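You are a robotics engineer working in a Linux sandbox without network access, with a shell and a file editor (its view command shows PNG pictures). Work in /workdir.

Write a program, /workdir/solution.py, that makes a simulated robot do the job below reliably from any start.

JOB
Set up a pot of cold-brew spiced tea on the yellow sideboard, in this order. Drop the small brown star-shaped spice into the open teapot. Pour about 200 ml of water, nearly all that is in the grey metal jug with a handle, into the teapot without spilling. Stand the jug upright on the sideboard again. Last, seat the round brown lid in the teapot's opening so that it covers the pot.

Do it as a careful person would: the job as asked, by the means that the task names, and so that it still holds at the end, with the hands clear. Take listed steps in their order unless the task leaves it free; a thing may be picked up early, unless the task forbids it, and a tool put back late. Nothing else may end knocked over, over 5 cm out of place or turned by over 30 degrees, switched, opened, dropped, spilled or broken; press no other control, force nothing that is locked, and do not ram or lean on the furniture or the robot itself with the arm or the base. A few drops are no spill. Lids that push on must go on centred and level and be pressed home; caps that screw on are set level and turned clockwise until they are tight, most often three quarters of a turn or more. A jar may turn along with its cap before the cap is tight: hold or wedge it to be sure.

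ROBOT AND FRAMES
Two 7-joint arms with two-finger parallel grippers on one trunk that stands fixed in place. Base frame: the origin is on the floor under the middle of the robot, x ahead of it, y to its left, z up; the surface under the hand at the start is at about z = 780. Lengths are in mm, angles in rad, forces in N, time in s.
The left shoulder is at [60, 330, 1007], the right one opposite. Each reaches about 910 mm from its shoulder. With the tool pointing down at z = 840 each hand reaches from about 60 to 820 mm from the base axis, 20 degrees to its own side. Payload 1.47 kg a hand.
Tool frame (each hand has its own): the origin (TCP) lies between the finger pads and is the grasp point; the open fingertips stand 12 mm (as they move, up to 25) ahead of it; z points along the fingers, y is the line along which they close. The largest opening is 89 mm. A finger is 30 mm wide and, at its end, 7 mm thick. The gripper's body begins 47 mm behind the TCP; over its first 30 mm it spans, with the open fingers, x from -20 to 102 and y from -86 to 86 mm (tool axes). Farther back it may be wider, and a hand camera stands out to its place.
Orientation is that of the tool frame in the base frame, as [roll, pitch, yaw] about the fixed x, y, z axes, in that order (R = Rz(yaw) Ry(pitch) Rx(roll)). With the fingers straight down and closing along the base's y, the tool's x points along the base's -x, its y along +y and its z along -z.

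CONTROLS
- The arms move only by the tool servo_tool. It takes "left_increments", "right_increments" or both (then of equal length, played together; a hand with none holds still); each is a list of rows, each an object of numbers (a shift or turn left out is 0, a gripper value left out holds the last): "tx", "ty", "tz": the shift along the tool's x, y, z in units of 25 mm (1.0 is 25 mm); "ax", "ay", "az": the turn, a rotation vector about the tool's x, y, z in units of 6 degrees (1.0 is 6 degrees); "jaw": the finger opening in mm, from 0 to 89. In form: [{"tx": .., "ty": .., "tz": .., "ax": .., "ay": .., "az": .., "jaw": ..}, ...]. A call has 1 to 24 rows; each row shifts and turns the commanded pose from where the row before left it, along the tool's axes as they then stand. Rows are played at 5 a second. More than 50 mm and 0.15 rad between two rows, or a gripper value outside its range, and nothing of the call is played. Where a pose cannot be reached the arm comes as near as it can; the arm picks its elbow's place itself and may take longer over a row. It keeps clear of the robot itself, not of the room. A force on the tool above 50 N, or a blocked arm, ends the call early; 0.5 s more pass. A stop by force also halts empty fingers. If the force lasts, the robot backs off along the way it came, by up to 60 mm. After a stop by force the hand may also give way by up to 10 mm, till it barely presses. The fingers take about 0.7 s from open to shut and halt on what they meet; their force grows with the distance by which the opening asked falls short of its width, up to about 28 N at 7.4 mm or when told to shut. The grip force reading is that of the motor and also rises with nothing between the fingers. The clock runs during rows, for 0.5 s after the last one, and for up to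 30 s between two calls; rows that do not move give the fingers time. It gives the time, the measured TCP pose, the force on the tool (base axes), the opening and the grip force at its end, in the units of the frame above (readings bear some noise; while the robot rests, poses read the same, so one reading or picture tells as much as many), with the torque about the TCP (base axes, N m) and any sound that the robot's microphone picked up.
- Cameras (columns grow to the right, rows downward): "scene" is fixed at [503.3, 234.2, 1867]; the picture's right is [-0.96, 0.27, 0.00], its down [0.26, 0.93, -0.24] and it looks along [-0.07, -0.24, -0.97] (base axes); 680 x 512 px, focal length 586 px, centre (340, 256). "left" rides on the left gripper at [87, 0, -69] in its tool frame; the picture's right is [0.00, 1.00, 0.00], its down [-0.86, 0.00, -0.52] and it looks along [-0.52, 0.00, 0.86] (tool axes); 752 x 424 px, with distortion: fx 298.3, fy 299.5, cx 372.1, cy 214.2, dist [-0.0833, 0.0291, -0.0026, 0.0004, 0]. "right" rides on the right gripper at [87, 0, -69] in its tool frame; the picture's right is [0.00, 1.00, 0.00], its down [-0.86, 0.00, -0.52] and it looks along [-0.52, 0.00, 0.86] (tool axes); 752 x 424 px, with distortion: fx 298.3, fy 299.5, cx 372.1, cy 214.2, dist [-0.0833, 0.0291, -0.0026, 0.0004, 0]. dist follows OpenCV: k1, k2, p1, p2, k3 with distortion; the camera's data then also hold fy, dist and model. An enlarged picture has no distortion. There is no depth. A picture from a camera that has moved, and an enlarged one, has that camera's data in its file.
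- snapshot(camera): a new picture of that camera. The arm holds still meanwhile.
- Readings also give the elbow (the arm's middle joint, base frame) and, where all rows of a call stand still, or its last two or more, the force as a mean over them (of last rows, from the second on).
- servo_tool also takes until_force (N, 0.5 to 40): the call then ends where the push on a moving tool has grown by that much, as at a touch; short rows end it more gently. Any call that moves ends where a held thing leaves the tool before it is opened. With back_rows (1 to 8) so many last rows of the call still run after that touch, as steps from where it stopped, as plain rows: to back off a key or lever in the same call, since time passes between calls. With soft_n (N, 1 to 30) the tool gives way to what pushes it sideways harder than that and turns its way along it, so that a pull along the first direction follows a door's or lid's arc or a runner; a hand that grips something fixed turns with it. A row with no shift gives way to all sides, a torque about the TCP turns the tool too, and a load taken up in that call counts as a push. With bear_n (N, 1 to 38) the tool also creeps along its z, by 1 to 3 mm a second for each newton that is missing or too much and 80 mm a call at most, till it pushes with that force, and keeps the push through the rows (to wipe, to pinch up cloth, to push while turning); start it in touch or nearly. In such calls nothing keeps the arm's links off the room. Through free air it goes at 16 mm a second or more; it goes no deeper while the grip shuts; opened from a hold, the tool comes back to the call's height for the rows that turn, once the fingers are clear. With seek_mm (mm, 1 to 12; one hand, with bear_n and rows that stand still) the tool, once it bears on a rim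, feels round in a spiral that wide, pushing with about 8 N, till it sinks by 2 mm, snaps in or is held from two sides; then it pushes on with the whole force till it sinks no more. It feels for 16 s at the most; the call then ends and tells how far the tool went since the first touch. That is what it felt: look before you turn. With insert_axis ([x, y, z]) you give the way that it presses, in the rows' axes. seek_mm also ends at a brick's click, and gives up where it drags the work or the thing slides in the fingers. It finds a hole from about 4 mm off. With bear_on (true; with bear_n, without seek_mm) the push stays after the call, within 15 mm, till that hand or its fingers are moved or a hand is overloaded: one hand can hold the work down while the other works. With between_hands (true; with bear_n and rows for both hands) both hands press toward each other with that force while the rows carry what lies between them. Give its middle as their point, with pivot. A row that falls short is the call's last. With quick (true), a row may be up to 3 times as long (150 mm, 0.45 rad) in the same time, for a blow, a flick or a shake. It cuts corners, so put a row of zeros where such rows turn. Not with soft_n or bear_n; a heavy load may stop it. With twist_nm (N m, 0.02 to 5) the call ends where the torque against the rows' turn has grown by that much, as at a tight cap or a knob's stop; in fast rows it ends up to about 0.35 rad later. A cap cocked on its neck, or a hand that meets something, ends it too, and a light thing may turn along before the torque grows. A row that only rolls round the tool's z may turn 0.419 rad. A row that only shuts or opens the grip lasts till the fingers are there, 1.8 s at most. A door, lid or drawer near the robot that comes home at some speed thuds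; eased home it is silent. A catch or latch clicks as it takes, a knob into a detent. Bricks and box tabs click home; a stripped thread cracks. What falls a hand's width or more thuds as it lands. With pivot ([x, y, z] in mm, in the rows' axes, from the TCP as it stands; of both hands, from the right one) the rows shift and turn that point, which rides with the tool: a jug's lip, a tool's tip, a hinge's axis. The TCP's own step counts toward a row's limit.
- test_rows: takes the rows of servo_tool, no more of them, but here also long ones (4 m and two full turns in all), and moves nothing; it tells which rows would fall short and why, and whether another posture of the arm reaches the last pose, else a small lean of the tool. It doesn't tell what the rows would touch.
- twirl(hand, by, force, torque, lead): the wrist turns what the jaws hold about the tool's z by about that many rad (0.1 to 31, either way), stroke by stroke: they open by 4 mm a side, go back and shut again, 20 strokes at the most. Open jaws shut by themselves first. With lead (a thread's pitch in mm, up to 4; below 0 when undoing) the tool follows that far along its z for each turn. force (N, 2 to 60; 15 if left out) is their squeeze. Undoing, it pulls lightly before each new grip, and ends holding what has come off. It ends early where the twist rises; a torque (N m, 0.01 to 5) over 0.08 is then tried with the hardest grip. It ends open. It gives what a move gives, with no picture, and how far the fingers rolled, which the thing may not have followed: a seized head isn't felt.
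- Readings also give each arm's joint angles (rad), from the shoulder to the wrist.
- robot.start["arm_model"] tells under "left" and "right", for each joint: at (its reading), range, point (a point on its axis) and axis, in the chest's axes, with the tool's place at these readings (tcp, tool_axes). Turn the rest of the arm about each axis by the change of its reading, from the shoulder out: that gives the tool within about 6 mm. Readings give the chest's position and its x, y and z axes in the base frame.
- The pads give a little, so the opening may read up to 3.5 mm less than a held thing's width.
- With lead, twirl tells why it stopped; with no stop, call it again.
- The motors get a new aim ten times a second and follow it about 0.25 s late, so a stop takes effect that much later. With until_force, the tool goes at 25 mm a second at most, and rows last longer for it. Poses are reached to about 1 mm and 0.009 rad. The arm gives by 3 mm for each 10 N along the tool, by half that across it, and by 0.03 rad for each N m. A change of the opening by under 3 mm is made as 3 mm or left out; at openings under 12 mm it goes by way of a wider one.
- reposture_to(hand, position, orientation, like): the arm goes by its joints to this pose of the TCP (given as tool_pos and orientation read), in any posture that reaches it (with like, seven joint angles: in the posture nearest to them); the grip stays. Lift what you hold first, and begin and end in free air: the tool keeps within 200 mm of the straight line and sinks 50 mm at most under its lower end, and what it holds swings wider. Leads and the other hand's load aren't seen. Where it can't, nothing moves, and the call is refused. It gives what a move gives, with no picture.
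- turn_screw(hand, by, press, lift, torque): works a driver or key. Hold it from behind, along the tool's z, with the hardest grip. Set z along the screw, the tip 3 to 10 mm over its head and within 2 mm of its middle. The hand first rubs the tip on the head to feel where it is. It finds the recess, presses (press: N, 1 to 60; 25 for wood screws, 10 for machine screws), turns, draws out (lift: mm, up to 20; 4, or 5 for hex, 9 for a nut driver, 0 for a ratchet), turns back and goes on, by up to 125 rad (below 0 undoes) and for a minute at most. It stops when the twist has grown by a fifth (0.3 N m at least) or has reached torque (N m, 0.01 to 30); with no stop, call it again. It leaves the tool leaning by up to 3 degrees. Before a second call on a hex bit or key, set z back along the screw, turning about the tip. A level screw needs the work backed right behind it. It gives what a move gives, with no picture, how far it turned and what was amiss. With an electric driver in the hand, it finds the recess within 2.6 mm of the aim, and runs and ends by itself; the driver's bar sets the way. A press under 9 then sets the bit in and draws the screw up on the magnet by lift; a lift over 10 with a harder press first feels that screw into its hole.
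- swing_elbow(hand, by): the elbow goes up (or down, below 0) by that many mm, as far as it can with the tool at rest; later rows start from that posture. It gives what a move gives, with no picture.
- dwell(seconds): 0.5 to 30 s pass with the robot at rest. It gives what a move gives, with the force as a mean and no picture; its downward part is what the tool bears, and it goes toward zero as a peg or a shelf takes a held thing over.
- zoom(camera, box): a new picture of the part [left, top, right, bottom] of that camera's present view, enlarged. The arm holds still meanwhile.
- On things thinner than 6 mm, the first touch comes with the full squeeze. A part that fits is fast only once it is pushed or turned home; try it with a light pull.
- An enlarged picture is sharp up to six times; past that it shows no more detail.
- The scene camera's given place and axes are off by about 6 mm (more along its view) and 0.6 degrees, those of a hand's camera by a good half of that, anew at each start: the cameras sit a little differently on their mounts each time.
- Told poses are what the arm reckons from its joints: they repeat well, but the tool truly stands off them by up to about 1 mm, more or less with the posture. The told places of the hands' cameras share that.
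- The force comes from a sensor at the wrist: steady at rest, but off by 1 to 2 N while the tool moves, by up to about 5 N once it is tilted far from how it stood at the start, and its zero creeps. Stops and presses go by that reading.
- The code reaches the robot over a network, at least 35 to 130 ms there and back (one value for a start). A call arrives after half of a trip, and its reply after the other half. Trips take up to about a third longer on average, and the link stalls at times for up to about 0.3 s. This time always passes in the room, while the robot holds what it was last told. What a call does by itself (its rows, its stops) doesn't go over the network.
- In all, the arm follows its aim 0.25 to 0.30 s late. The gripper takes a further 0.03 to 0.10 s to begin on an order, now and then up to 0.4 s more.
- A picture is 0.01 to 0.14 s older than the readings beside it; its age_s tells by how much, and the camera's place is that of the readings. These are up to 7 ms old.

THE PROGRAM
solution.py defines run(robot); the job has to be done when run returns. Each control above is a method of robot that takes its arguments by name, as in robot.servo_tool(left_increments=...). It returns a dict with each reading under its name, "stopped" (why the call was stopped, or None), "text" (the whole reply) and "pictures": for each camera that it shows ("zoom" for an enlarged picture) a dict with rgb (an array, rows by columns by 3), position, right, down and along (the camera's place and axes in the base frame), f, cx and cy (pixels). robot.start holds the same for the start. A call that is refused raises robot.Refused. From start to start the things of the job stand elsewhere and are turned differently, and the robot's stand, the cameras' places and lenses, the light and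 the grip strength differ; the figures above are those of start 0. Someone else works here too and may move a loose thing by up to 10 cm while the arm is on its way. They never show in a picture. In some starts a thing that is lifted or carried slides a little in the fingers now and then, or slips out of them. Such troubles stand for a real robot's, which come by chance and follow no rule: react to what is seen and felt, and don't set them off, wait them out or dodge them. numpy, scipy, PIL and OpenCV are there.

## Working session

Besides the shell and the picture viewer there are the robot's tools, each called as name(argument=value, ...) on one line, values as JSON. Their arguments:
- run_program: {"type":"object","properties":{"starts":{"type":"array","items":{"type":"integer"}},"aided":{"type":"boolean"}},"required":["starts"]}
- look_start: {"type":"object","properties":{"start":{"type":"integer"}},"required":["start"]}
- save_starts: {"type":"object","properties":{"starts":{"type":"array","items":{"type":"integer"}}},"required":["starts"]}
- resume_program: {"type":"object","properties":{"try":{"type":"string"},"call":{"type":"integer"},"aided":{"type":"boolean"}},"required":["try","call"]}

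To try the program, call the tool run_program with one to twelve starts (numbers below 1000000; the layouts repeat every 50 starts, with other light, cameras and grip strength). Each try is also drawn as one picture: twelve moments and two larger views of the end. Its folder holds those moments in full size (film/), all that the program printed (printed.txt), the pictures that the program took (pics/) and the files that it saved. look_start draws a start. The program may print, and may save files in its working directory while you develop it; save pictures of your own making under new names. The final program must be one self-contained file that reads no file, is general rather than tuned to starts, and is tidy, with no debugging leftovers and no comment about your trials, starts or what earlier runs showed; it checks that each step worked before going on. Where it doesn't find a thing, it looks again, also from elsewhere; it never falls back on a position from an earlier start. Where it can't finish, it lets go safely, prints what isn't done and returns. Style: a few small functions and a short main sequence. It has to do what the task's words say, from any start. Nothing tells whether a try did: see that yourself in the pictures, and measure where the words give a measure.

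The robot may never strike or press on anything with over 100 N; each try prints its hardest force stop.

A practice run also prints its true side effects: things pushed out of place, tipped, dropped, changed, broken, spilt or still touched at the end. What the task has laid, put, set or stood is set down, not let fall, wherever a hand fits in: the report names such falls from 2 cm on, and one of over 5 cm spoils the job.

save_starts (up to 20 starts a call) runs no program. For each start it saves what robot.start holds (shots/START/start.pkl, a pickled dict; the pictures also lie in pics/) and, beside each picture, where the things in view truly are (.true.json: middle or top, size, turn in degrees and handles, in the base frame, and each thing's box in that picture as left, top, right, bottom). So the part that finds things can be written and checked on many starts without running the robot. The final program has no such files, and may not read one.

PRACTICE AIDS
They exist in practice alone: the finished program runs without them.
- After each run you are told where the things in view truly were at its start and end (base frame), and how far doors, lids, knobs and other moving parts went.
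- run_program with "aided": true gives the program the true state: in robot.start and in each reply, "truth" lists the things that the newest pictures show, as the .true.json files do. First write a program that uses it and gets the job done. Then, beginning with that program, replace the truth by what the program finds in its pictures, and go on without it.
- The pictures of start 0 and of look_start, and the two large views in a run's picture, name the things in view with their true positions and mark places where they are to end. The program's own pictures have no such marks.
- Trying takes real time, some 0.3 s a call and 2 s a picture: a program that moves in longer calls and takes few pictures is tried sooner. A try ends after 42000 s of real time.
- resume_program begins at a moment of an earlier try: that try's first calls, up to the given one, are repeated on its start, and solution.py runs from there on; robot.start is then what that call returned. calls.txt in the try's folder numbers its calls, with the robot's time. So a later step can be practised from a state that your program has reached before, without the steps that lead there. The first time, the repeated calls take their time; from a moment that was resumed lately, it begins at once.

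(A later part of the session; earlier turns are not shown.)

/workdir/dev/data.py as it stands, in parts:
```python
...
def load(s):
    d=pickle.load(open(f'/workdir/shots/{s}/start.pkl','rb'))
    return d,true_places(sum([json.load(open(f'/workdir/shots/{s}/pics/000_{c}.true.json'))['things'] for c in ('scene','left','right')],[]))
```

View /tmp/m.png

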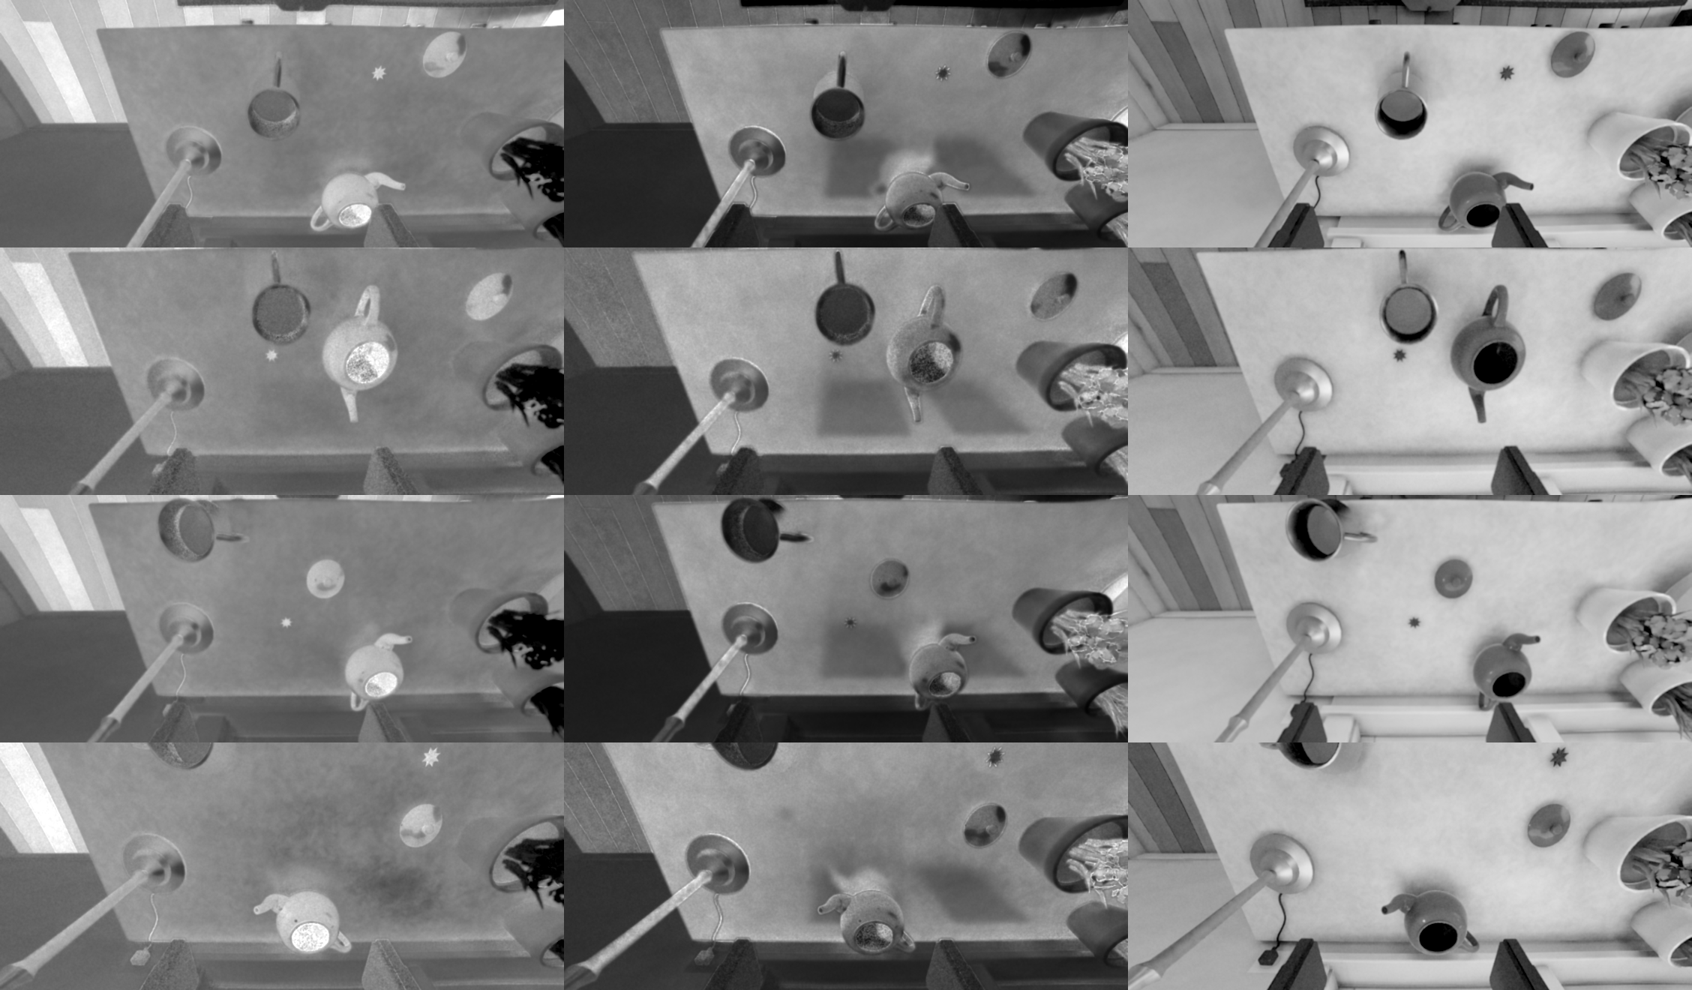

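```bash
cd /workdir; ls; ls dev runs shots | head -100; cat dev/lib0.py; cat dev/kin.py; cat dev/data.py
```

```text
dev
pics
runs
shots
solution.py
start0
dev:
data.py
kin.py
lib0.py
mont.py
ortho.py

runs:
003_start12
004_start1
005_start1
006_start1
007_start1
008_start1
009_start12
010_start20

shots:
0
1
10
11
12
13
14
15
16
17
18
19
2
20
21
22
23
24
25
26
27
28
29
3
4
5
6
7
8
9
import numpy as np, pickle, cv2
from scipy.spatial.transform import Rotation as Rot
from PIL import Image
np.set_printoptions(precision=1,suppress=True,linewidth=160)
def frame(azim,dip,camera_up=True):
    """tool pointing along azimuth azim (deg), dip deg below level; camera on the upper side"""
    a,d=np.radians(azim),np.radians(dip)
    z=np.array([np.cos(a)*np.cos(d),np.sin(a)*np.cos(d),-np.sin(d)])
    x=np.array([np.cos(a)*np.sin(d),np.sin(a)*np.sin(d),np.cos(d)])
    if not camera_up: x=-x
    return np.column_stack([x,np.cross(z,x),z])
class Arm:
    def __init__(s,robot,hand):
        s.r=robot; s.h=hand; s.last=robot.start
    def pose(s):
        return np.array(s.last[s.h+'_tool_pos']),Rot.from_euler('xyz',s.last[s.h+'_orientation']).as_matrix()
    def q(s): return np.array(s.last[s.h+'_joint angles'])
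    def rows(s,poses,mm=40,rad=0.13):
        p,R=s.pose(); out=[]
        for P,Q in poses:
            P=np.array(P,float); rv=Rot.from_matrix(R.T@Q).as_rotvec()
            n=int(max(1,np.ceil(np.linalg.norm(P-p)/mm),np.ceil(np.linalg.norm(rv)/rad)))
            for i in range(n):
                Ri=R@Rot.from_rotvec(rv*i/n).as_matrix()
                t=Ri.T@(P-p)/n/25; a=np.degrees(rv/n)/6
                out.append(dict(zip(('tx','ty','tz','ax','ay','az'),map(float,[*t,*a]))))
            p,R=P,Q
        return out
    def play(s,rows,**k):
        for i in range(0,len(rows),24):
            s.last=s.r.servo_tool(**{s.h+'_increments':rows[i:i+24]},**k)
            if s.last['stopped']: print('STOPPED',s.last['stopped']); break
        return s.last
    def go(s,p,R=None,mm=40,rad=0.13,**k):
        if R is None: R=s.pose()[1]
        s.play(s.rows([(p,R)],mm,rad),**k)
        P,Q=s.pose(); print(s.h,'go',np.array(p),'err',P-p,np.degrees(Rot.from_matrix(Q@R.T).as_rotvec()),'q',np.degrees(s.q()),'F',s.last[s.h+'_contact_force'],'t',s.last['t'])
        return s.last
    def jaw(s,w): return s.play([{'jaw':w}])
    def rep(s,p,R,like=None):
        k={} if like is None else {'like':[float(v) for v in like]}
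        s.last=s.r.reposture_to(hand=s.h,position=[float(v) for v in p],orientation=[float(v) for v in Rot.from_matrix(R).as_euler('xyz')],**k)
        P,Q=s.pose(); print(s.h,'rep',np.array(p),'err',P-p,'q',np.degrees(s.q()),'t',s.last['t'],s.last['stopped'])
def project(pic,P):
    P=np.atleast_2d(P)-pic['position']; z=P@pic['along']; x=P@pic['right']/z; y=P@pic['down']/z
    if pic.get('dist') is not None:
        k1,k2,p1,p2,k3=pic['dist']; r=x*x+y*y; g=1+k1*r+k2*r*r+k3*r**3
        x,y=x*g+2*p1*x*y+p2*(r+2*x*x),y*g+p1*(r+2*y*y)+2*p2*x*y
    return np.stack([pic['cx']+pic['f']*x,pic['cy']+pic.get('fy',pic['f'])*y],-1)
def zoom_on(robot,cam,P,size,name):
    pic=robot.snapshot(camera=cam)['pictures'][cam]
    u=project(pic,P)[0]; h=pic['f']*size/2/((np.array(P)-pic['position'])@pic['along'])
    H,W=pic['rgb'].shape[:2]
    box=[int(max(0,u[0]-h)),int(max(0,u[1]-h)),int(min(W,u[0]+h)),int(min(H,u[1]+h))]
    z=robot.zoom(camera=cam,box=box)['pictures']['zoom']
    pickle.dump(z,open(name+'.pkl','wb')); Image.fromarray(z['rgb']).save(name+'.png'); Image.fromarray(pic['rgb']).save(name+'_full.png')
    print(name,box,z['rgb'].shape,{k:v for k,v in z.items() if k!='rgb'})
    return z
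class Kin:
    def __init__(s,start,hand):
        m=start['arm_model'][hand]; s.at=np.array(m['at']); s.rng=np.array(m['range'])
        C=np.array(start['chest axes']).T; c=np.array(start['chest position'])
        s.pt=np.array(m['point'])@C.T+c; s.ax=np.array(m['axis'])@C.T; s.ax/=np.linalg.norm(s.ax,axis=1)[:,None]
        s.tcp=C@np.array(m['tcp'])+c; s.R=C@np.array(m['tool_axes']).T
    def fk(s,q):
        R=np.eye(3); t=np.zeros(3); P=[];A=[]
        for Q,p,a in zip(Rot.from_rotvec(s.ax*(q-s.at)[:,None]).as_matrix(),s.pt,s.ax):
            P.append(R@p+t); A.append(R@a)
            t=t+R@(p-Q@p); R=R@Q
        return R@s.tcp+t,R@s.R,np.array(P),np.array(A)
    def ik(s,p,R,q,n=60):
        q=q.copy()
        for i in range(n):
            P,Q,pts,ax=s.fk(q)
            e=np.r_[(p-P)/300,Rot.from_matrix(R@Q.T).as_rotvec()]
            if np.abs(e).max()<1e-3: return q
            J=np.vstack([np.cross(ax,P-pts).T/300,ax.T])
            d=J.T@np.linalg.solve(J@J.T+1e-3*np.eye(6),e)
            q=np.clip(q+d*min(1,0.3/np.abs(d).max()),s.rng[:,0]+.03,s.rng[:,1]-.03)
        return None
import json,pickle,numpy as np
def U(a): return np.array([np.cos(np.radians(a)),np.sin(np.radians(a)),0])
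def true_places(things):
    T={t['name']:t for t in things}; o={}
    if 'pewter jug' in T: j=T['pewter jug']; o['jug']=np.array(j['centre'])-23.5*U(j['yaw'])+[0,0,71]; o['handle']=j['yaw']
    if 'teapot' in T: j=T['teapot']; o['teapot']=np.array(j['centre'])+3.7*U(j['yaw'])+[0,0,60]; o['potyaw']=j['yaw']
    if 'teapot lid' in T: o['lid']=np.array(T['teapot lid']['centre'])-[0,0,8]
    if 'star anise' in T: o['star']=np.array(T['star anise']['centre'])
    if 'right buffet lamp' in T: o['lamp']=np.array(T['right buffet lamp']['centre'])
    if 'parsley plant' in T: o['plant']=np.array(T['parsley plant']['centre'])
    if 'yellow sideboard top' in T: o['board']=np.array(T['yellow sideboard top']['top'])
    if 'board' in o: o.setdefault('lamp',o['board']+[5,-675,400]); o.setdefault('plant',o['board']+[-55,25,109])
    return o
def load(s):
    d=pickle.load(open(f'/workdir/shots/{s}/start.pkl','rb'))
    return d,true_places(sum([json.load(open(f'/workdir/shots/{s}/pics/000_{c}.true.json'))['things'] for c in ('scene','left','right')],[]))
```

```bash
cd /workdir; cat solution.py | sed -n '/^def run/,$p'; cat dev/ortho.py; cat dev/mont.py; ls shots/0 shots/0/pics; cat shots/0/pics/*right*.true.json | head -150
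```

```text
def run(robot):
    R=Arm(robot,'right'); L=Arm(robot,'left')
    D=frame(180,90)
    t=truth(robot.start,'teapot'); pot=np.array(t['centre'])+3.7*unit(t['yaw']); pot[2]=899
    s=np.array(truth(robot.start,'star anise')['centre'])
    with quiet():
        L.go([250,400,1200])
        R.go(s+[0,0,100],D); R.jaw(50); R.go(s+[0,0,28]); R.go(s+[0,0,0],mm=4,until_force=5)
    print('table touch at 50',R.pose()[0],R.last['right_contact_force'])
    with quiet():
        R.go(s+[0,0,35]); R.jaw(30); R.go(s+[0,45,35]); R.go(s+[0,45,0],mm=4,until_force=5)
    print('table touch at 30',R.pose()[0],R.last['right_contact_force']); z=R.pose()[0][2]
    with quiet():
        R.go(s+[0,45,45]); R.jaw(50); R.go(s+[0,0,45]); R.go([s[0],s[1],z+2.5]); R.jaw(0); R.go(s+[0,0,100])
    d=robot.snapshot(camera='right'); print(R.last['right_grip_width'],truth(d,'star anise'))
    with quiet():
        R.go([s[0],s[1],1050]); R.go(pot+[0,0,150]); robot.snapshot(camera='right'); R.go(pot+[0,0,15]); robot.snapshot(camera='right'); R.jaw(42); R.go(pot+[0,0,120])
    d=robot.snapshot(camera='right'); print(truth(d,'star anise'))
    with quiet():
        R.go([300,-250,1150])
        l=np.array(truth(robot.start,'teapot lid')['centre']); l[2]=814
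        L.go(l+[0,0,120]); L.jaw(45); robot.snapshot(camera='left'); L.go(l+[0,0,16],mm=10); L.jaw(0); L.go(l+[0,0,60])
    d=robot.snapshot(camera='left'); print(L.last['left_grip_width'],L.last['left_contact_force'],truth(d,'teapot lid'))
    with quiet():
        L.go([l[0],l[1],1000]); L.go(pot+[0,0,100])
    for off in ((0,0),(2,0),(4,0),(6,0),(9,0),(0,3),(0,5),(0,8),(0,0)):
        with quiet():
            L.go(pot+[*off,58]); L.go(pot+[*off,25],mm=3,until_force=5)
        d=robot.snapshot(camera='left'); j=truth(d,'teapot lid'); print(off,'touch',L.pose()[0],L.last['left_contact_force'],j['centre'],j['tilt'],j['foot_top_z'])
        with quiet(): L.jaw(45); L.go(L.pose()[0]+[0,0,70])
        d=robot.snapshot(camera='left'); j=truth(d,'teapot lid'); print('    released',j['centre'],j['tilt'],j['foot_top_z'],truth(d,'teapot')['centre'])
        if off==(0,0):
            with quiet(): zoom_on(robot,'left',pot,150,'seated')
        with quiet():
            l=np.array(j['handles'][0]); L.go(l+[0,0,14],mm=10,until_force=8); L.jaw(0); L.go(L.pose()[0]+[0,0,30])
import sys; sys.path.insert(0,'/workdir/dev')
from lib0 import *
def side(pic,c,half=80,z0=770,z1=935,k=4):
    v=np.array([c[0],c[1],0])-pic['position']; v[2]=0; v/=np.linalg.norm(v); r=np.array([v[1],-v[0],0])
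    U,Z=np.meshgrid(np.arange(-half,half,1/k),np.arange(z1,z0,-1/k))
    P=np.array([c[0],c[1],0])+U[...,None]*r+Z[...,None]*np.array([0,0,1])
    uv=project(pic,P.reshape(-1,3)).reshape(*U.shape,2).astype(np.float32)-0.5
    im=cv2.remap(pic['rgb'],uv[...,0],uv[...,1],cv2.INTER_LINEAR)
    for u in range(-half,half,10): cv2.line(im,((u+half)*k,0),((u+half)*k,im.shape[0]),(0,255,255) if u else (255,0,0),1); cv2.putText(im,str(u),((u+half)*k,12),0,0.4,(255,255,255))
    for z in range(780,z1,10): cv2.line(im,(0,(z1-z)*k),(im.shape[1],(z1-z)*k),(0,255,255),1); cv2.putText(im,str(z),(0,(z1-z)*k),0,0.4,(255,255,255))
    return im
import sys,pickle,numpy as np,cv2
from PIL import Image
cam=sys.argv[1]; ss=[int(a) for a in sys.argv[3:]]
ims=[]
for s in ss:
    d=pickle.load(open(f'shots/{s}/start.pkl','rb'))
    im=d['pictures'][cam]['rgb'].copy()
    cv2.putText(im,str(s),(5,25),0,0.9,(0,255,0),2)
    ims.append(im)
n=3
while len(ims)%n: ims.append(np.zeros_like(ims[0]))
Image.fromarray(np.vstack([np.hstack(ims[i:i+n]) for i in range(0,len(ims),n)])).save(sys.argv[2])
shots/0:
pics
start.pkl

shots/0/pics:
000_left.json
000_left.png
000_left.true.json
000_right.json
000_right.png
000_right.true.json
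000_scene.json
000_scene.png
000_scene.true.json
{"time_s": 0.0, "things": [{"name": "star anise", "centre": [292.0, -200.0, 784.0], "size": [32.0, 32.0, 8.0], "yaw": 127.0, "tilt": 0, "foot_top_z": [780.0, 788.0], "box": [288, 22, 311, 47]}, {"name": "teapot", "centre": [615.0, 21.0, 839.0], "size": [253.0, 140.0, 119.0], "yaw": -36.0, "tilt": 0, "foot_top_z": [780.0, 899.0], "handles": [[713.0, -50.0, 848.0]], "box": [389, 193, 496, 288]}, {"name": "pewter jug", "centre": [346.0, -83.0, 850.0], "size": [143.0, 96.0, 141.0], "yaw": -85.0, "tilt": 0, "foot_top_z": [780.0, 921.0], "box": [328, 36, 437, 122]}, {"name": "yellow sideboard top", "top": [505.0, 305.0, 780.0], "size": [1580.0, 420.0], "yaw": -90.0}, {"name": "teapot lid", "centre": [385.0, 136.0, 800.0], "size": [86.0, 86.0, 40.0], "yaw": -70.0, "tilt": 0, "foot_top_z": [780.0, 820.0], "handles": [[385.0, 136.0, 816.0]], "box": [486, 73, 540, 130]}, {"name": "parsley plant", "centre": [450.0, 330.0, 889.0], "size": [130.0, 130.0, 218.0], "yaw": -90.0, "tilt": 0, "foot_top_z": [780.0, 998.0], "box": [581, 115, 756, 229]}, {"name": "right buffet lamp", "centre": [510.0, -370.0, 1180.0], "size": [270.0, 257.0, 800.0], "yaw": 180.0, "tilt": 0, "foot_top_z": [780.0, 1580.0], "box": [-14, 134, 263, 405]}]}
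```

View /workdir/start0/pics/000_scene.png

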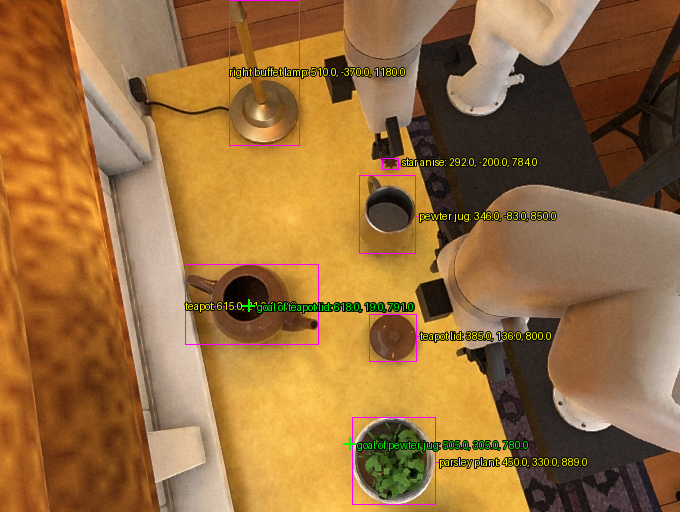

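View /workdir/start0/pics/000_right.png

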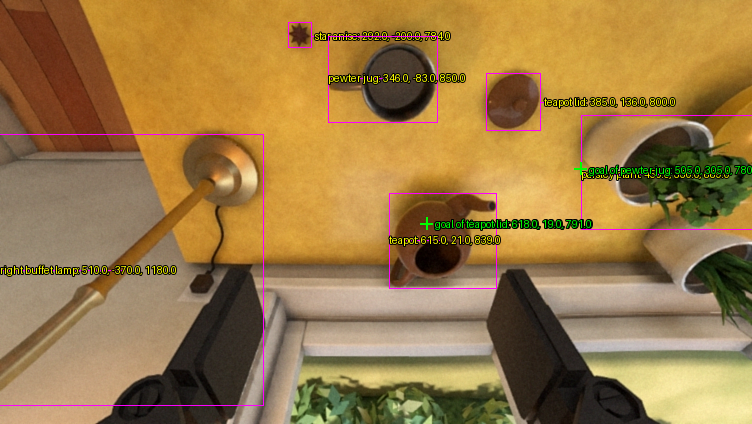

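```bash
cd /workdir; python -c "
import sys; sys.path.insert(0,'dev')
from data import *
np.set_printoptions(precision=0,suppress=True,linewidth=200)
for s in range(30):
    d,t=load(s)
    print(s,'board',t['board'][:2],'pot',t['teapot'][:2],t['potyaw'],'jug',t['jug'][:2],t['handle'],'lid',t['lid'][:2],'star',t['star'][:2],'L',np.array(d['left_tool_pos']),'R',np.array(d['right_tool_pos']))
"; cat runs/009_start12/printed.txt | tail -60; ls runs/009_start12
```

```text
0 board [505. 305.] pot [618.  19.] -36.0 jug [344. -60.] -85.0 lid [385. 136.] star [ 292. -200.] L [ 357.  162. 1232.] R [ 381.  -91. 1220.]
1 board [555. 355.] pot [666.  68.] -48.0 jug [ 419. -117.] 174.0 lid [336. 225.] star [373.  99.] L [ 342.  191. 1191.] R [ 376. -108. 1198.]
2 board [505. 305.] pot [590.  93.] -153.0 jug [ 379. -160.] 177.0 lid [289. 238.] star [517. -95.] L [ 332.  208. 1204.] R [ 377. -105. 1159.]
3 board [505. 355.] pot [510.  70.] 0.0 jug [472. -77.] 7.0 lid [425. 242.] star [355. -88.] L [ 322.  223. 1187.] R [ 381.  -87. 1208.]
4 board [505. 255.] pot [510. -30.] 0.0 jug [ 411. -181.] 12.0 lid [538. 103.] star [312.  20.] L [ 338.  197. 1230.] R [ 375. -114. 1221.]
5 board [505. 305.] pot [419.  33.] 179.0 jug [ 339. -118.] -173.0 lid [318. 301.] star [ 439. -138.] L [ 343.  189. 1181.] R [ 373. -120. 1195.]
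6 board [505. 255.] pot [ 593. -138.] 169.0 jug [ 332. -177.] -2.0 lid [372. 140.] star [510.  22.] L [ 369.  131. 1157.] R [ 366. -141. 1171.]
7 board [505. 355.] pot [579.  37.] 11.0 jug [ 400. -158.] -90.0 lid [413. 220.] star [306. -23.] L [ 337.  199. 1192.] R [ 386.  -68. 1168.]
8 board [505. 305.] pot [602. 100.] -15.0 jug [ 288. -278.] 80.0 lid [389. -33.] star [ 493. -118.] L [ 348.  178. 1138.] R [ 368. -136. 1225.]
9 board [555. 355.] pot [564.  45.] -68.0 jug [ 450. -158.] -90.0 lid [352. 106.] star [ 363. -162.] L [ 362.  150. 1174.] R [ 374. -116. 1197.]
10 board [455. 255.] pot [571. -81.] 58.0 jug [ 235. -262.] -84.0 lid [374. 142.] star [255. 126.] L [ 348.  181. 1187.] R [ 364. -143. 1170.]
11 board [505. 305.] pot [500.  69.] -90.0 jug [ 400. -208.] -90.0 lid [293. 102.] star [326. -30.] L [ 334.  204. 1226.] R [ 382.  -88. 1229.]
12 board [555. 255.] pot [627.  35.] 14.0 jug [ 516. -196.] 8.0 lid [337. 142.] star [ 339. -101.] L [ 345.  186. 1211.] R [ 361. -153. 1160.]
13 board [555. 255.] pot [524.  68.] 94.0 jug [ 586. -161.] 177.0 lid [371. 146.] star [370.  14.] L [ 343.  189. 1167.] R [ 368. -134. 1161.]
14 board [505. 355.] pot [510.  70.] 0.0 jug [488. -76.] -98.0 lid [553. 235.] star [297. 235.] L [ 370.  278. 1134.] R [ 320.  -28. 1150.]
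15 board [455. 305.] pot [585. -75.] -128.0 jug [ 321. -136.] 173.0 lid [374. 149.] star [311. -16.] L [ 368.  133. 1165.] R [ 363. -149. 1154.]
16 board [555. 305.] pot [649.  32.] -15.0 jug [ 527. -158.] 169.0 lid [348. 283.] star [447. 179.] L [ 322.  223. 1176.] R [ 374. -114. 1209.]
17 board [455. 255.] pot [496. -78.] -90.0 jug [ 267. -115.] -82.0 lid [246. 118.] star [394. 182.] L [ 355.  166. 1198.] R [ 361. -151. 1132.]
18 board [505. 355.] pot [577.  44.] 41.0 jug [323. -44.] 5.0 lid [360. 169.] star [455. 259.] L [ 317.  231. 1220.] R [ 383.  -81. 1196.]
19 board [505. 305.] pot [553. 118.] 40.0 jug [ 294. -217.] -88.0 lid [304.  78.] star [478. -83.] L [ 344.  186. 1184.] R [ 382.  -90. 1212.]
20 board [505. 255.] pot [576.  34.] 94.0 jug [ 514. -195.] 5.0 lid [353.  59.] star [361. -28.] L [ 354.  166. 1172.] R [ 371. -124. 1182.]
21 board [455. 355.] pot [568.  87.] 105.0 jug [335. -88.] -157.0 lid [391. 103.] star [288.  33.] L [ 319.  227. 1202.] R [ 458.  -68. 1195.]
22 board [505. 305.] pot [569.  95.] -82.0 jug [ 434. -164.] 19.0 lid [310. 205.] star [334.  97.] L [ 308.  243. 1203.] R [ 319.  -32. 1140.]
23 board [555. 255.] pot [609.  99.] 171.0 jug [ 459. -208.] -179.0 lid [357. 174.] star [340. -38.] L [ 345.  184. 1194.] R [ 371. -126. 1220.]
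24 board [505. 305.] pot [571.  23.] -125.0 jug [334. -76.] 146.0 lid [312. 333.] star [378. 225.] L [ 326.  216. 1169.] R [ 318.  -40. 1170.]
25 board [455. 255.] pot [513.   9.] -161.0 jug [ 240. -242.] -100.0 lid [238. 206.] star [263.  44.] L [ 348.  180. 1168.] R [ 372. -122. 1234.]
26 board [505. 255.] pot [642.   9.] 68.0 jug [ 325. -148.] -174.0 lid [460. 129.] star [338. -53.] L [ 352.  172. 1128.] R [ 368. -133. 1168.]
27 board [505. 355.] pot [624.  -0.] 134.0 jug [411.  77.] -179.0 lid [309. 214.] star [457. -44.] L [ 322.  222. 1203.] R [ 382.  -88. 1224.]
28 board [505. 355.] pot [594. 111.] 79.0 jug [ 514. -112.] 168.0 lid [320. 213.] star [303. -90.] L [ 319.  227. 1184.] R [ 319.  -32. 1159.]
29 board [455. 305.] pot [559.  30.] 85.0 jug [ 322. -162.] 34.0 lid [313.  12.] star [394. 222.] L [ 416.  203. 1138.] R [ 457.  -73. 1148.]
left go [ 250  400 1200] err [-0.3 -0.2  0.8] [0. 0. 0.] q [  47.3  -55.7  -22.8  111.2  -21.8  120.4 -157.5] F [0.0, -0.2, -0.1] t 2.6
right go [ 420  -80 1150] err [ 0.2 -0.6 -0.3] [-0.1 -0.1 -0.1] q [  57.9   -6.2  -21.2   93.2   -2.4   92.5 -113.2] F [0.2, -0.2, -0.3] t 4.2
right go [ 420  -80 1150] err [-0.1  0.6 -0.3] [0.2 0.  0.2] q [ 53.3  -6.  -17.1  93.2  -1.6  92.4 -53.9] F [-0.4, 0.2, -0.2] t 6.6
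right go [ 420  -80 1150] err [-0.3  0.6 -0.2] [-0.1  0.2  0. ] q [ 49.4  -5.5 -13.4  92.7  -1.3  92.9   0.9] F [0.0, 0.0, -0.2] t 8.9
right go [ 560   20 1120] err [-0.3 -0.7  0. ] [0. 0. 0.] q [ 11.1  12.1  26.2 135.    2.1 -56.2  -6.6] F [-1.6, -0.2, 1.9] t 12.4
right go [ 560   20 1120] err [ 0.1 -0.7  1. ] [-0.  -0.1 -0.2] q [ -5.5  14.9  45.4 134.8   4.9 -56.3  76.6] F [-1.5, 0.1, 1.8] t 19.8
right go [ 420  -80 1100] err [-0.2 -0.1 -0.5] [ 0.3 -0.2  0.4] q [ 81.6 -10.9 -41.8 103.7  -7.2  84.2  95.6] F [-0.4, -0.1, -0.5] t 23.9
right go [ 523.5 -159.6  981. ] err [-0.2  0.2 -0.2] [-0.3  0.1  0.1] q [ 75.8   7.7 -58.2 109.5   6.9  66.7  27. ] F [-0.1, 0.4, 0.2] t 26.9
right go [ 523.5 -159.6  901. ] err [-0.2  0.8  0.4] [0.1 0.2 0. ] q [ 73.3  15.2 -56.4 117.1  15.7  55.4  20.8] F [-0.1, 0.4, -0.1] t 30.8
[1.78, -1.56, 0.74]
right go [ 523.5 -159.6 1051. ] err [-1.1 -2.2 -0.4] [ 1.  -0.1 -0.2] q [ 75.    4.3 -57.4 100.4   4.3  77.3  28.8] F [0.2, 0.2, -6.7] t 39.2
[0.11, 0.08, -6.75]
right go [ 651.    64.  1060.7] err [ 0.6  0.5 -1.1] [-0.4  0.1 -0.1] q [ 68.6  26.1 -45.1  92.2  56.9  35.3  35.3] F [-0.4, 0.1, -5.6] t 48.4
60 [-0.52, 0.59, -5.44] [-0.38, 0.28, -0.1] 11.2 [703.0, 93.0, 986.0] -32.0 61 [ 59.9  27.5 -31.1  93.6  91.3  22.3   1.9] [631.2  40.8 979.2]
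68 [-0.95, 0.71, -5.71] [-0.39, 0.29, -0.16] 11.2 [702.0, 92.0, 981.0] -34.0 69 [ 57.9  26.  -28.8  96.9 115.2  23.7 -22.4] [631.8  40.9 962.4]
73 [-1.02, 0.79, -5.04] [-0.41, 0.31, -0.19] 11.2 [701.0, 91.0, 976.0] -36.0 74 [ 57.6  25.5 -29.8 100.5 129.7  29.5 -36.7] [633.   41.3 949.7]
78 [-1.1, 0.89, -4.33] [-0.39, 0.31, -0.18] 11.2 [699.0, 88.0, 971.0] -37.0 79 [ 57.7  25.  -30.7 104.4 138.9  35.2 -46.1] [631.5  40.5 938.3]
83 [-1.11, 0.85, -3.61] [-0.4, 0.34, -0.2] 11.2 [697.0, 87.0, 966.0] -38.0 84 [ 56.8  25.3 -30.9 108.5 145.8  43.6 -52.7] [631.6  41.1 926.1]
88 [-1.33, 1.06, -3.81] [-0.36, 0.32, -0.27] 11.2 [694.0, 83.0, 960.0] -40.0 89 [ 55.9  26.2 -30.7 112.4 151.5  52.1 -58.4] [631.9  40.4 914. ]
93 [-1.57, 1.16, -3.07] [-0.39, 0.37, -0.28] 11.2 [692.0, 80.0, 964.0] -42.0 94 [ 56.5  27.4 -31.9 115.5 155.9  60.4 -61.2] [632.   41.9 911.4]
98 [-1.82, 1.44, -3.04] [-0.33, 0.35, -0.32] 11.2 [688.0, 76.0, 969.0] -43.0 99 [ 55.3  28.3 -31.2 118.1 158.9  68.3 -63.8] [632.1  40.8 910.3]
103 [-1.58, 1.08, -2.85] [-0.36, 0.4, -0.26] 11.2 [685.0, 72.0, 975.0] -45.0 104 [ 54.   29.7 -30.1 120.1 161.6  76.2 -65.3] [631.6  41.  911.3]
60 [-0.96, 0.54, -3.22] [-0.26, 0.17, -0.13] 11.2 [704.0, 94.0, 987.0] -32.0 61 [ 58.3  27.2 -28.9  93.5  91.6  21.5   0.9] [632.2  41.3 979.1]
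right go [ 523.5 -159.6 1051. ] err [ 0.8 -0.4  1.2] [ 0.4 -0.1  0.1] q [ 68.9   4.1 -50.8  99.9   3.5  77.3  29.4] F [0.3, -0.1, -4.5] t 103.2
[-0.1, -0.04, -4.79]
right go [ 523.5 -159.6  911. ] err [-0.4 -1.3 -0.6] [-0.4  0.5  0.1] q [ 67.8  12.5 -50.4 116.3  11.3  56.7  23.8] F [-0.2, -0.2, -4.8] t 109.4
STOPPED stopped in row 4 (right hand): the force on the tool changed by as much as was asked; the commanded pose now lies on the row's line, as far along as the tool got
right go [ 523.5 -159.6  891. ] err [-0.9 -0.8 15.9] [-0.7  0.4  0. ] q [ 67.7  12.9 -50.  116.6  11.2  56.2  24. ] F [0.1, -0.1, -4.3] t 110.8
right go [ 523.5 -159.6  981. ] err [-0.9  0.2  0. ] [-0.1  0.  -0. ] q [ 68.7   6.2 -50.4 109.8   5.1  66.4  28.3] F [0.1, 0.0, -0.4] t 114.1
[0.13, 0.04, -0.4]
calls.txt
film
film.png
o_xz.pkl
o_xz.png
o_xz_full.png
o_yz45.pkl
o_yz45.png
o_yz45_full.png
o_yz8.pkl
o_yz8.png
o_yz89.pkl
o_yz89.png
o_yz89_full.png
o_yz8_full.png
pend.pkl
pend.png
pend_full.png
pics
printed.txt
solution.py
```

```bash
cd /workdir; sed -n '/^class Kin/,$p' runs/009_start12/solution.py | sed -n '22,200p'; cat runs/009_start12/calls.txt | head -80; python -c "
import pickle,pprint
d=pickle.load(open('shots/0/start.pkl','rb'))
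print(d.keys()); pprint.pprint(d['arm_model']); print({k:v for k,v in d['pictures']['right'].items() if k!='rgb'}); print(d['text'])
"
```

```text
        return None
import io,contextlib
def truth(rep,name):
    return ([t for t in rep['truth'] if t['name']==name]+[None])[0]
def unit(a): return np.array([np.cos(np.radians(a)),np.sin(np.radians(a)),0])
Z=np.array([0,0,1.])
def pinch(az,lean,side):
    r=unit(az); l=np.radians(lean); z=-Z*np.cos(l)+r*np.sin(l); y=side*(r*np.cos(l)+Z*np.sin(l))
    return np.column_stack([np.cross(y,z),y,z])
def outline(robot,R,name):
    p,F=R.pose()
    with contextlib.redirect_stdout(io.StringIO()): z=zoom_on(robot,'scene',p-130*F[:,2],420,name)
    pickle.dump((z,p,F),open(name+'.pkl','wb'))
def run(robot):
    R=Arm(robot,'right'); L=Arm(robot,'left')
    L.go([250,400,1200])
    for az in (150,90,35): R.go([420,-80,1150],frame(az,90))
    R.go([560,20,1120],frame(35,0)); outline(robot,R,'o_yz89')
    R.jaw(45); outline(robot,R,'o_yz45')
    R.jaw(8); outline(robot,R,'o_yz8')
    R.go([560,20,1120],pinch(35,90,-1)); outline(robot,R,'o_xz')
    R.go([420,-80,1100],pinch(35,0,-1)); R.jaw(36)
    j=truth(robot.start,'pewter jug'); t=truth(robot.start,'teapot')
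    pot=np.array(t['centre'])+3.7*unit(t['yaw']); pot[2]=899
    c=np.array(j['centre'])-23.5*unit(j['yaw']); c[2]=921
    az=j['yaw']+70
    F=pinch(az,0,-1); p=c+37.5*unit(az)-20*Z
    R.go(p+[0,0,80],F); robot.snapshot(camera='right')
    R.go(p,F,mm=10,until_force=8); R.jaw(0); R.play([{}]*2)
    print(robot.dwell(seconds=3)['right_mean force'])
    R.go(p+[0,0,150],mm=15)
    print(robot.dwell(seconds=3)['right_mean force'])
    a=50; lip=np.array([0,79,-20.])
    tgt=pot+8*unit(a)
    G=pinch(a,45,-1); R.go(tgt+120*Z-40*unit(a)-G@lip,G,mm=15,rad=.05)
    for th in (60,68,73,78,83,88,93,98,103,60):
        G=pinch(a,th,-1); up=max(12,141*np.cos(np.radians(th))+10)
        with contextlib.redirect_stdout(io.StringIO()): R.go(tgt+up*Z-G@lip,G,mm=10,rad=.012 if th>68 else .04)
        if R.last['stopped']: print(R.last['stopped']); return
        s=robot.snapshot(camera='right'); j=truth(s,'pewter jug')
        d=robot.dwell(seconds=2)
        print(th,d['right_mean force'],d['right_wrist_torque'],d['right_grip_width'],j['centre'],j['yaw'],j['tilt'],np.degrees(R.q()),R.pose()[0]+R.pose()[1]@lip)
    R.go(p+[0,0,150],F,mm=15,rad=.06)
    print(robot.dwell(seconds=3)['right_mean force'])
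    R.go(p+[0,0,10],F,mm=15)
    R.go(p-[0,0,10],F,mm=3,until_force=6); R.jaw(36); R.go(p+[0,0,80],F)
    print(robot.dwell(seconds=3)['right_mean force'])
    with contextlib.redirect_stdout(io.StringIO()): zoom_on(robot,'scene',pot,400,'pend')
1 2.6 s servo_tool
2 4.2 s servo_tool
3 6.6 s servo_tool
4 8.9 s servo_tool
5 12.4 s servo_tool
6 12.5 s snapshot
7 12.6 s zoom
8 14.2 s servo_tool
9 14.2 s snapshot
10 14.3 s zoom
11 16.0 s servo_tool
12 16.0 s snapshot
13 16.1 s zoom
14 19.8 s servo_tool
15 19.8 s snapshot
16 19.9 s zoom
17 23.9 s servo_tool
18 25.1 s servo_tool
19 26.9 s servo_tool
20 26.9 s snapshot
21 30.8 s servo_tool
22 32.0 s servo_tool
23 33.0 s servo_tool
24 36.6 s dwell
25 39.2 s servo_tool
26 42.8 s dwell
27 48.4 s servo_tool
28 50.5 s servo_tool
29 50.6 s snapshot
30 53.2 s dwell
31 54.6 s servo_tool
32 54.7 s snapshot
33 57.3 s dwell
34 59.5 s servo_tool
35 59.6 s snapshot
36 62.2 s dwell
37 64.2 s servo_tool
38 64.2 s snapshot
39 66.8 s dwell
40 69.1 s servo_tool
41 69.1 s snapshot
42 71.7 s dwell
43 73.9 s servo_tool
44 74.0 s snapshot
45 76.6 s dwell
46 78.8 s servo_tool
47 78.9 s snapshot
48 81.5 s dwell
49 83.7 s servo_tool
50 83.8 s snapshot
51 86.3 s dwell
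52 88.7 s servo_tool
53 88.8 s snapshot
54 91.3 s dwell
55 95.8 s servo_tool
56 95.8 s snapshot
57 98.4 s dwell
58 103.2 s servo_tool
59 106.8 s dwell
60 109.4 s servo_tool
61 110.8 s servo_tool
62 113.1 s servo_tool
63 114.1 s servo_tool
64 117.7 s dwell
65 117.7 s snapshot
66 117.8 s zoom
dict_keys(['stopped', 'text', 't', 'left_tool_pos', 'left_orientation', 'left_contact_force', 'left_wrist_torque', 'left_grip_width', 'left_gripper_force', 'left_joint angles', 'left_elbow', 'right_tool_pos', 'right_orientation', 'right_contact_force', 'right_wrist_torque', 'right_grip_width', 'right_gripper_force', 'right_joint angles', 'right_elbow', 'chest position', 'chest axes', 'pictures', 'arm_model'])
{'left': {'at': [1.13987,
                 -0.35133,
                 -0.43441,
                 1.56835,
                 -0.15202,
                 1.88932,
                 -2.46091],
          'axis': [[0.0, 0.0, -1.0],
                   [0.9086, 0.4177, 0.0],
                   [0.1437, -0.3127, -0.9389],
                   [0.6591, 0.738, -0.1448],
                   [-0.7378, 0.5972, -0.3145],
                   [0.6294, 0.7771, -0.0011],
                   [-0.0005, 0.0017, 1.0]],
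          'point': [[60.0, 330.0, 0.0],
                    [60.0, 330.0, 0.0],
                    [17.9, 421.6, 275.1],
                    [56.6, 390.2, 291.5],
                    [298.1, 210.0, 471.9],
                    [298.1, 210.0, 471.9],
                    [357.2, 162.0, 375.0]],
          'range': [[-3.05433, 3.05433],
                    [-2.02458, 2.05949],
                    [-3.05433, 3.05433],
                    [-0.05236, 3.15905],
                    [-3.05433, 3.05433],
                    [-1.65806, 3.10669],
                    [-3.05433, 3.05433]],
          'slides': [False, False, False, False, False, False, False],
          'tcp': [357.2, 161.7, 225.2],
          'tool_axes': [[-1.0, 0.0001, -0.0005],
                        [0.0001, 1.0, -0.0017],
                        [0.0005, -0.0017, -1.0]]},
 'right': {'at': [0.57578,
                  -0.13561,
                  0.05672,
                  1.44862,
                  0.00768,
                  1.82596,
                  -2.50664],
           'axis': [[0.0, 0.0, 1.0],
                    [-0.5444, 0.8388, 0.0],
                    [-0.1135, -0.0736, 0.9908],
                    [-0.5906, 0.8069, -0.0077],
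                    [0.7792, 0.5727, 0.2547],
                    [-0.5922, 0.8058, -0.0003],
                    [0.0021, 0.0012, -1.0]],
           'point': [[60.0, -330.0, 0.0],
                     [60.0, -330.0, 0.0],
                     [26.8, -351.6, 290.3],
                     [68.7, -320.8, 297.4],
                     [319.3, -135.8, 459.6],
                     [319.3, -135.8, 459.6],
                     [380.7, -90.7, 362.8]],
           'range': [[-3.05433, 3.05433],
                     [-2.02458, 2.05949],
                     [-3.05433, 3.05433],
                     [-0.05236, 3.15905],
                     [-3.05433, 3.05433],
                     [-1.65806, 3.10669],
                     [-3.05433, 3.05433]],
           'slides': [False, False, False, False, False, False, False],
           'tcp': [381.0, -90.5, 213.0],
           'tool_axes': [[-1.0, 0.0012, -0.0021],
                         [0.0012, 1.0, 0.0012],
                         [0.0021, 0.0012, -1.0]]}}
{'position': array([ 294.6,  -90.6, 1288.5]), 'right': array([0.0017, 1.    , 0.0018]), 'down': array([ 0.8552, -0.0024,  0.5184]), 'along': array([ 5.184e-01,  7.000e-04, -8.552e-01]), 'f': 298.3, 'cx': 372.1, 'cy': 214.2, 'fy': 299.5, 'dist': array([-0.0833,  0.0291, -0.0026,  0.0004,  0.    ]), 'model': 'radial', 'age_s': 0.072}
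t: 0.0
left_tool_pos: [357.3, 161.8, 1232.2]
left_orientation: [-3.14, 0.0, 3.141]
left_contact_force: [0.0, 0.0, 0.0]
left_wrist_torque: [0.0, 0.0, 0.0]
left_grip_width: 88.7
left_gripper_force: 0.0
left_joint angles: [1.14, -0.351, -0.435, 1.569, -0.152, 1.888, -2.461]
left_elbow: [57.1, 390.0, 1297.9]
right_tool_pos: [381.0, -90.7, 1220.1]
right_orientation: [3.14, 0.002, 3.14]
right_contact_force: [0.0, 0.0, 0.0]
right_wrist_torque: [0.0, 0.0, 0.0]
right_grip_width: 88.7
right_gripper_force: 0.1
right_joint angles: [0.576, -0.136, 0.056, 1.449, 0.007, 1.826, -2.506]
right_elbow: [69.1, -320.8, 1303.9]
chest position: [-0.0, 0.0, 1007.0]
chest axes: [[1.0, -0.0002, 0.0], [0.0002, 1.0, 0.0], [0.0, 0.0, 1.0]]
```

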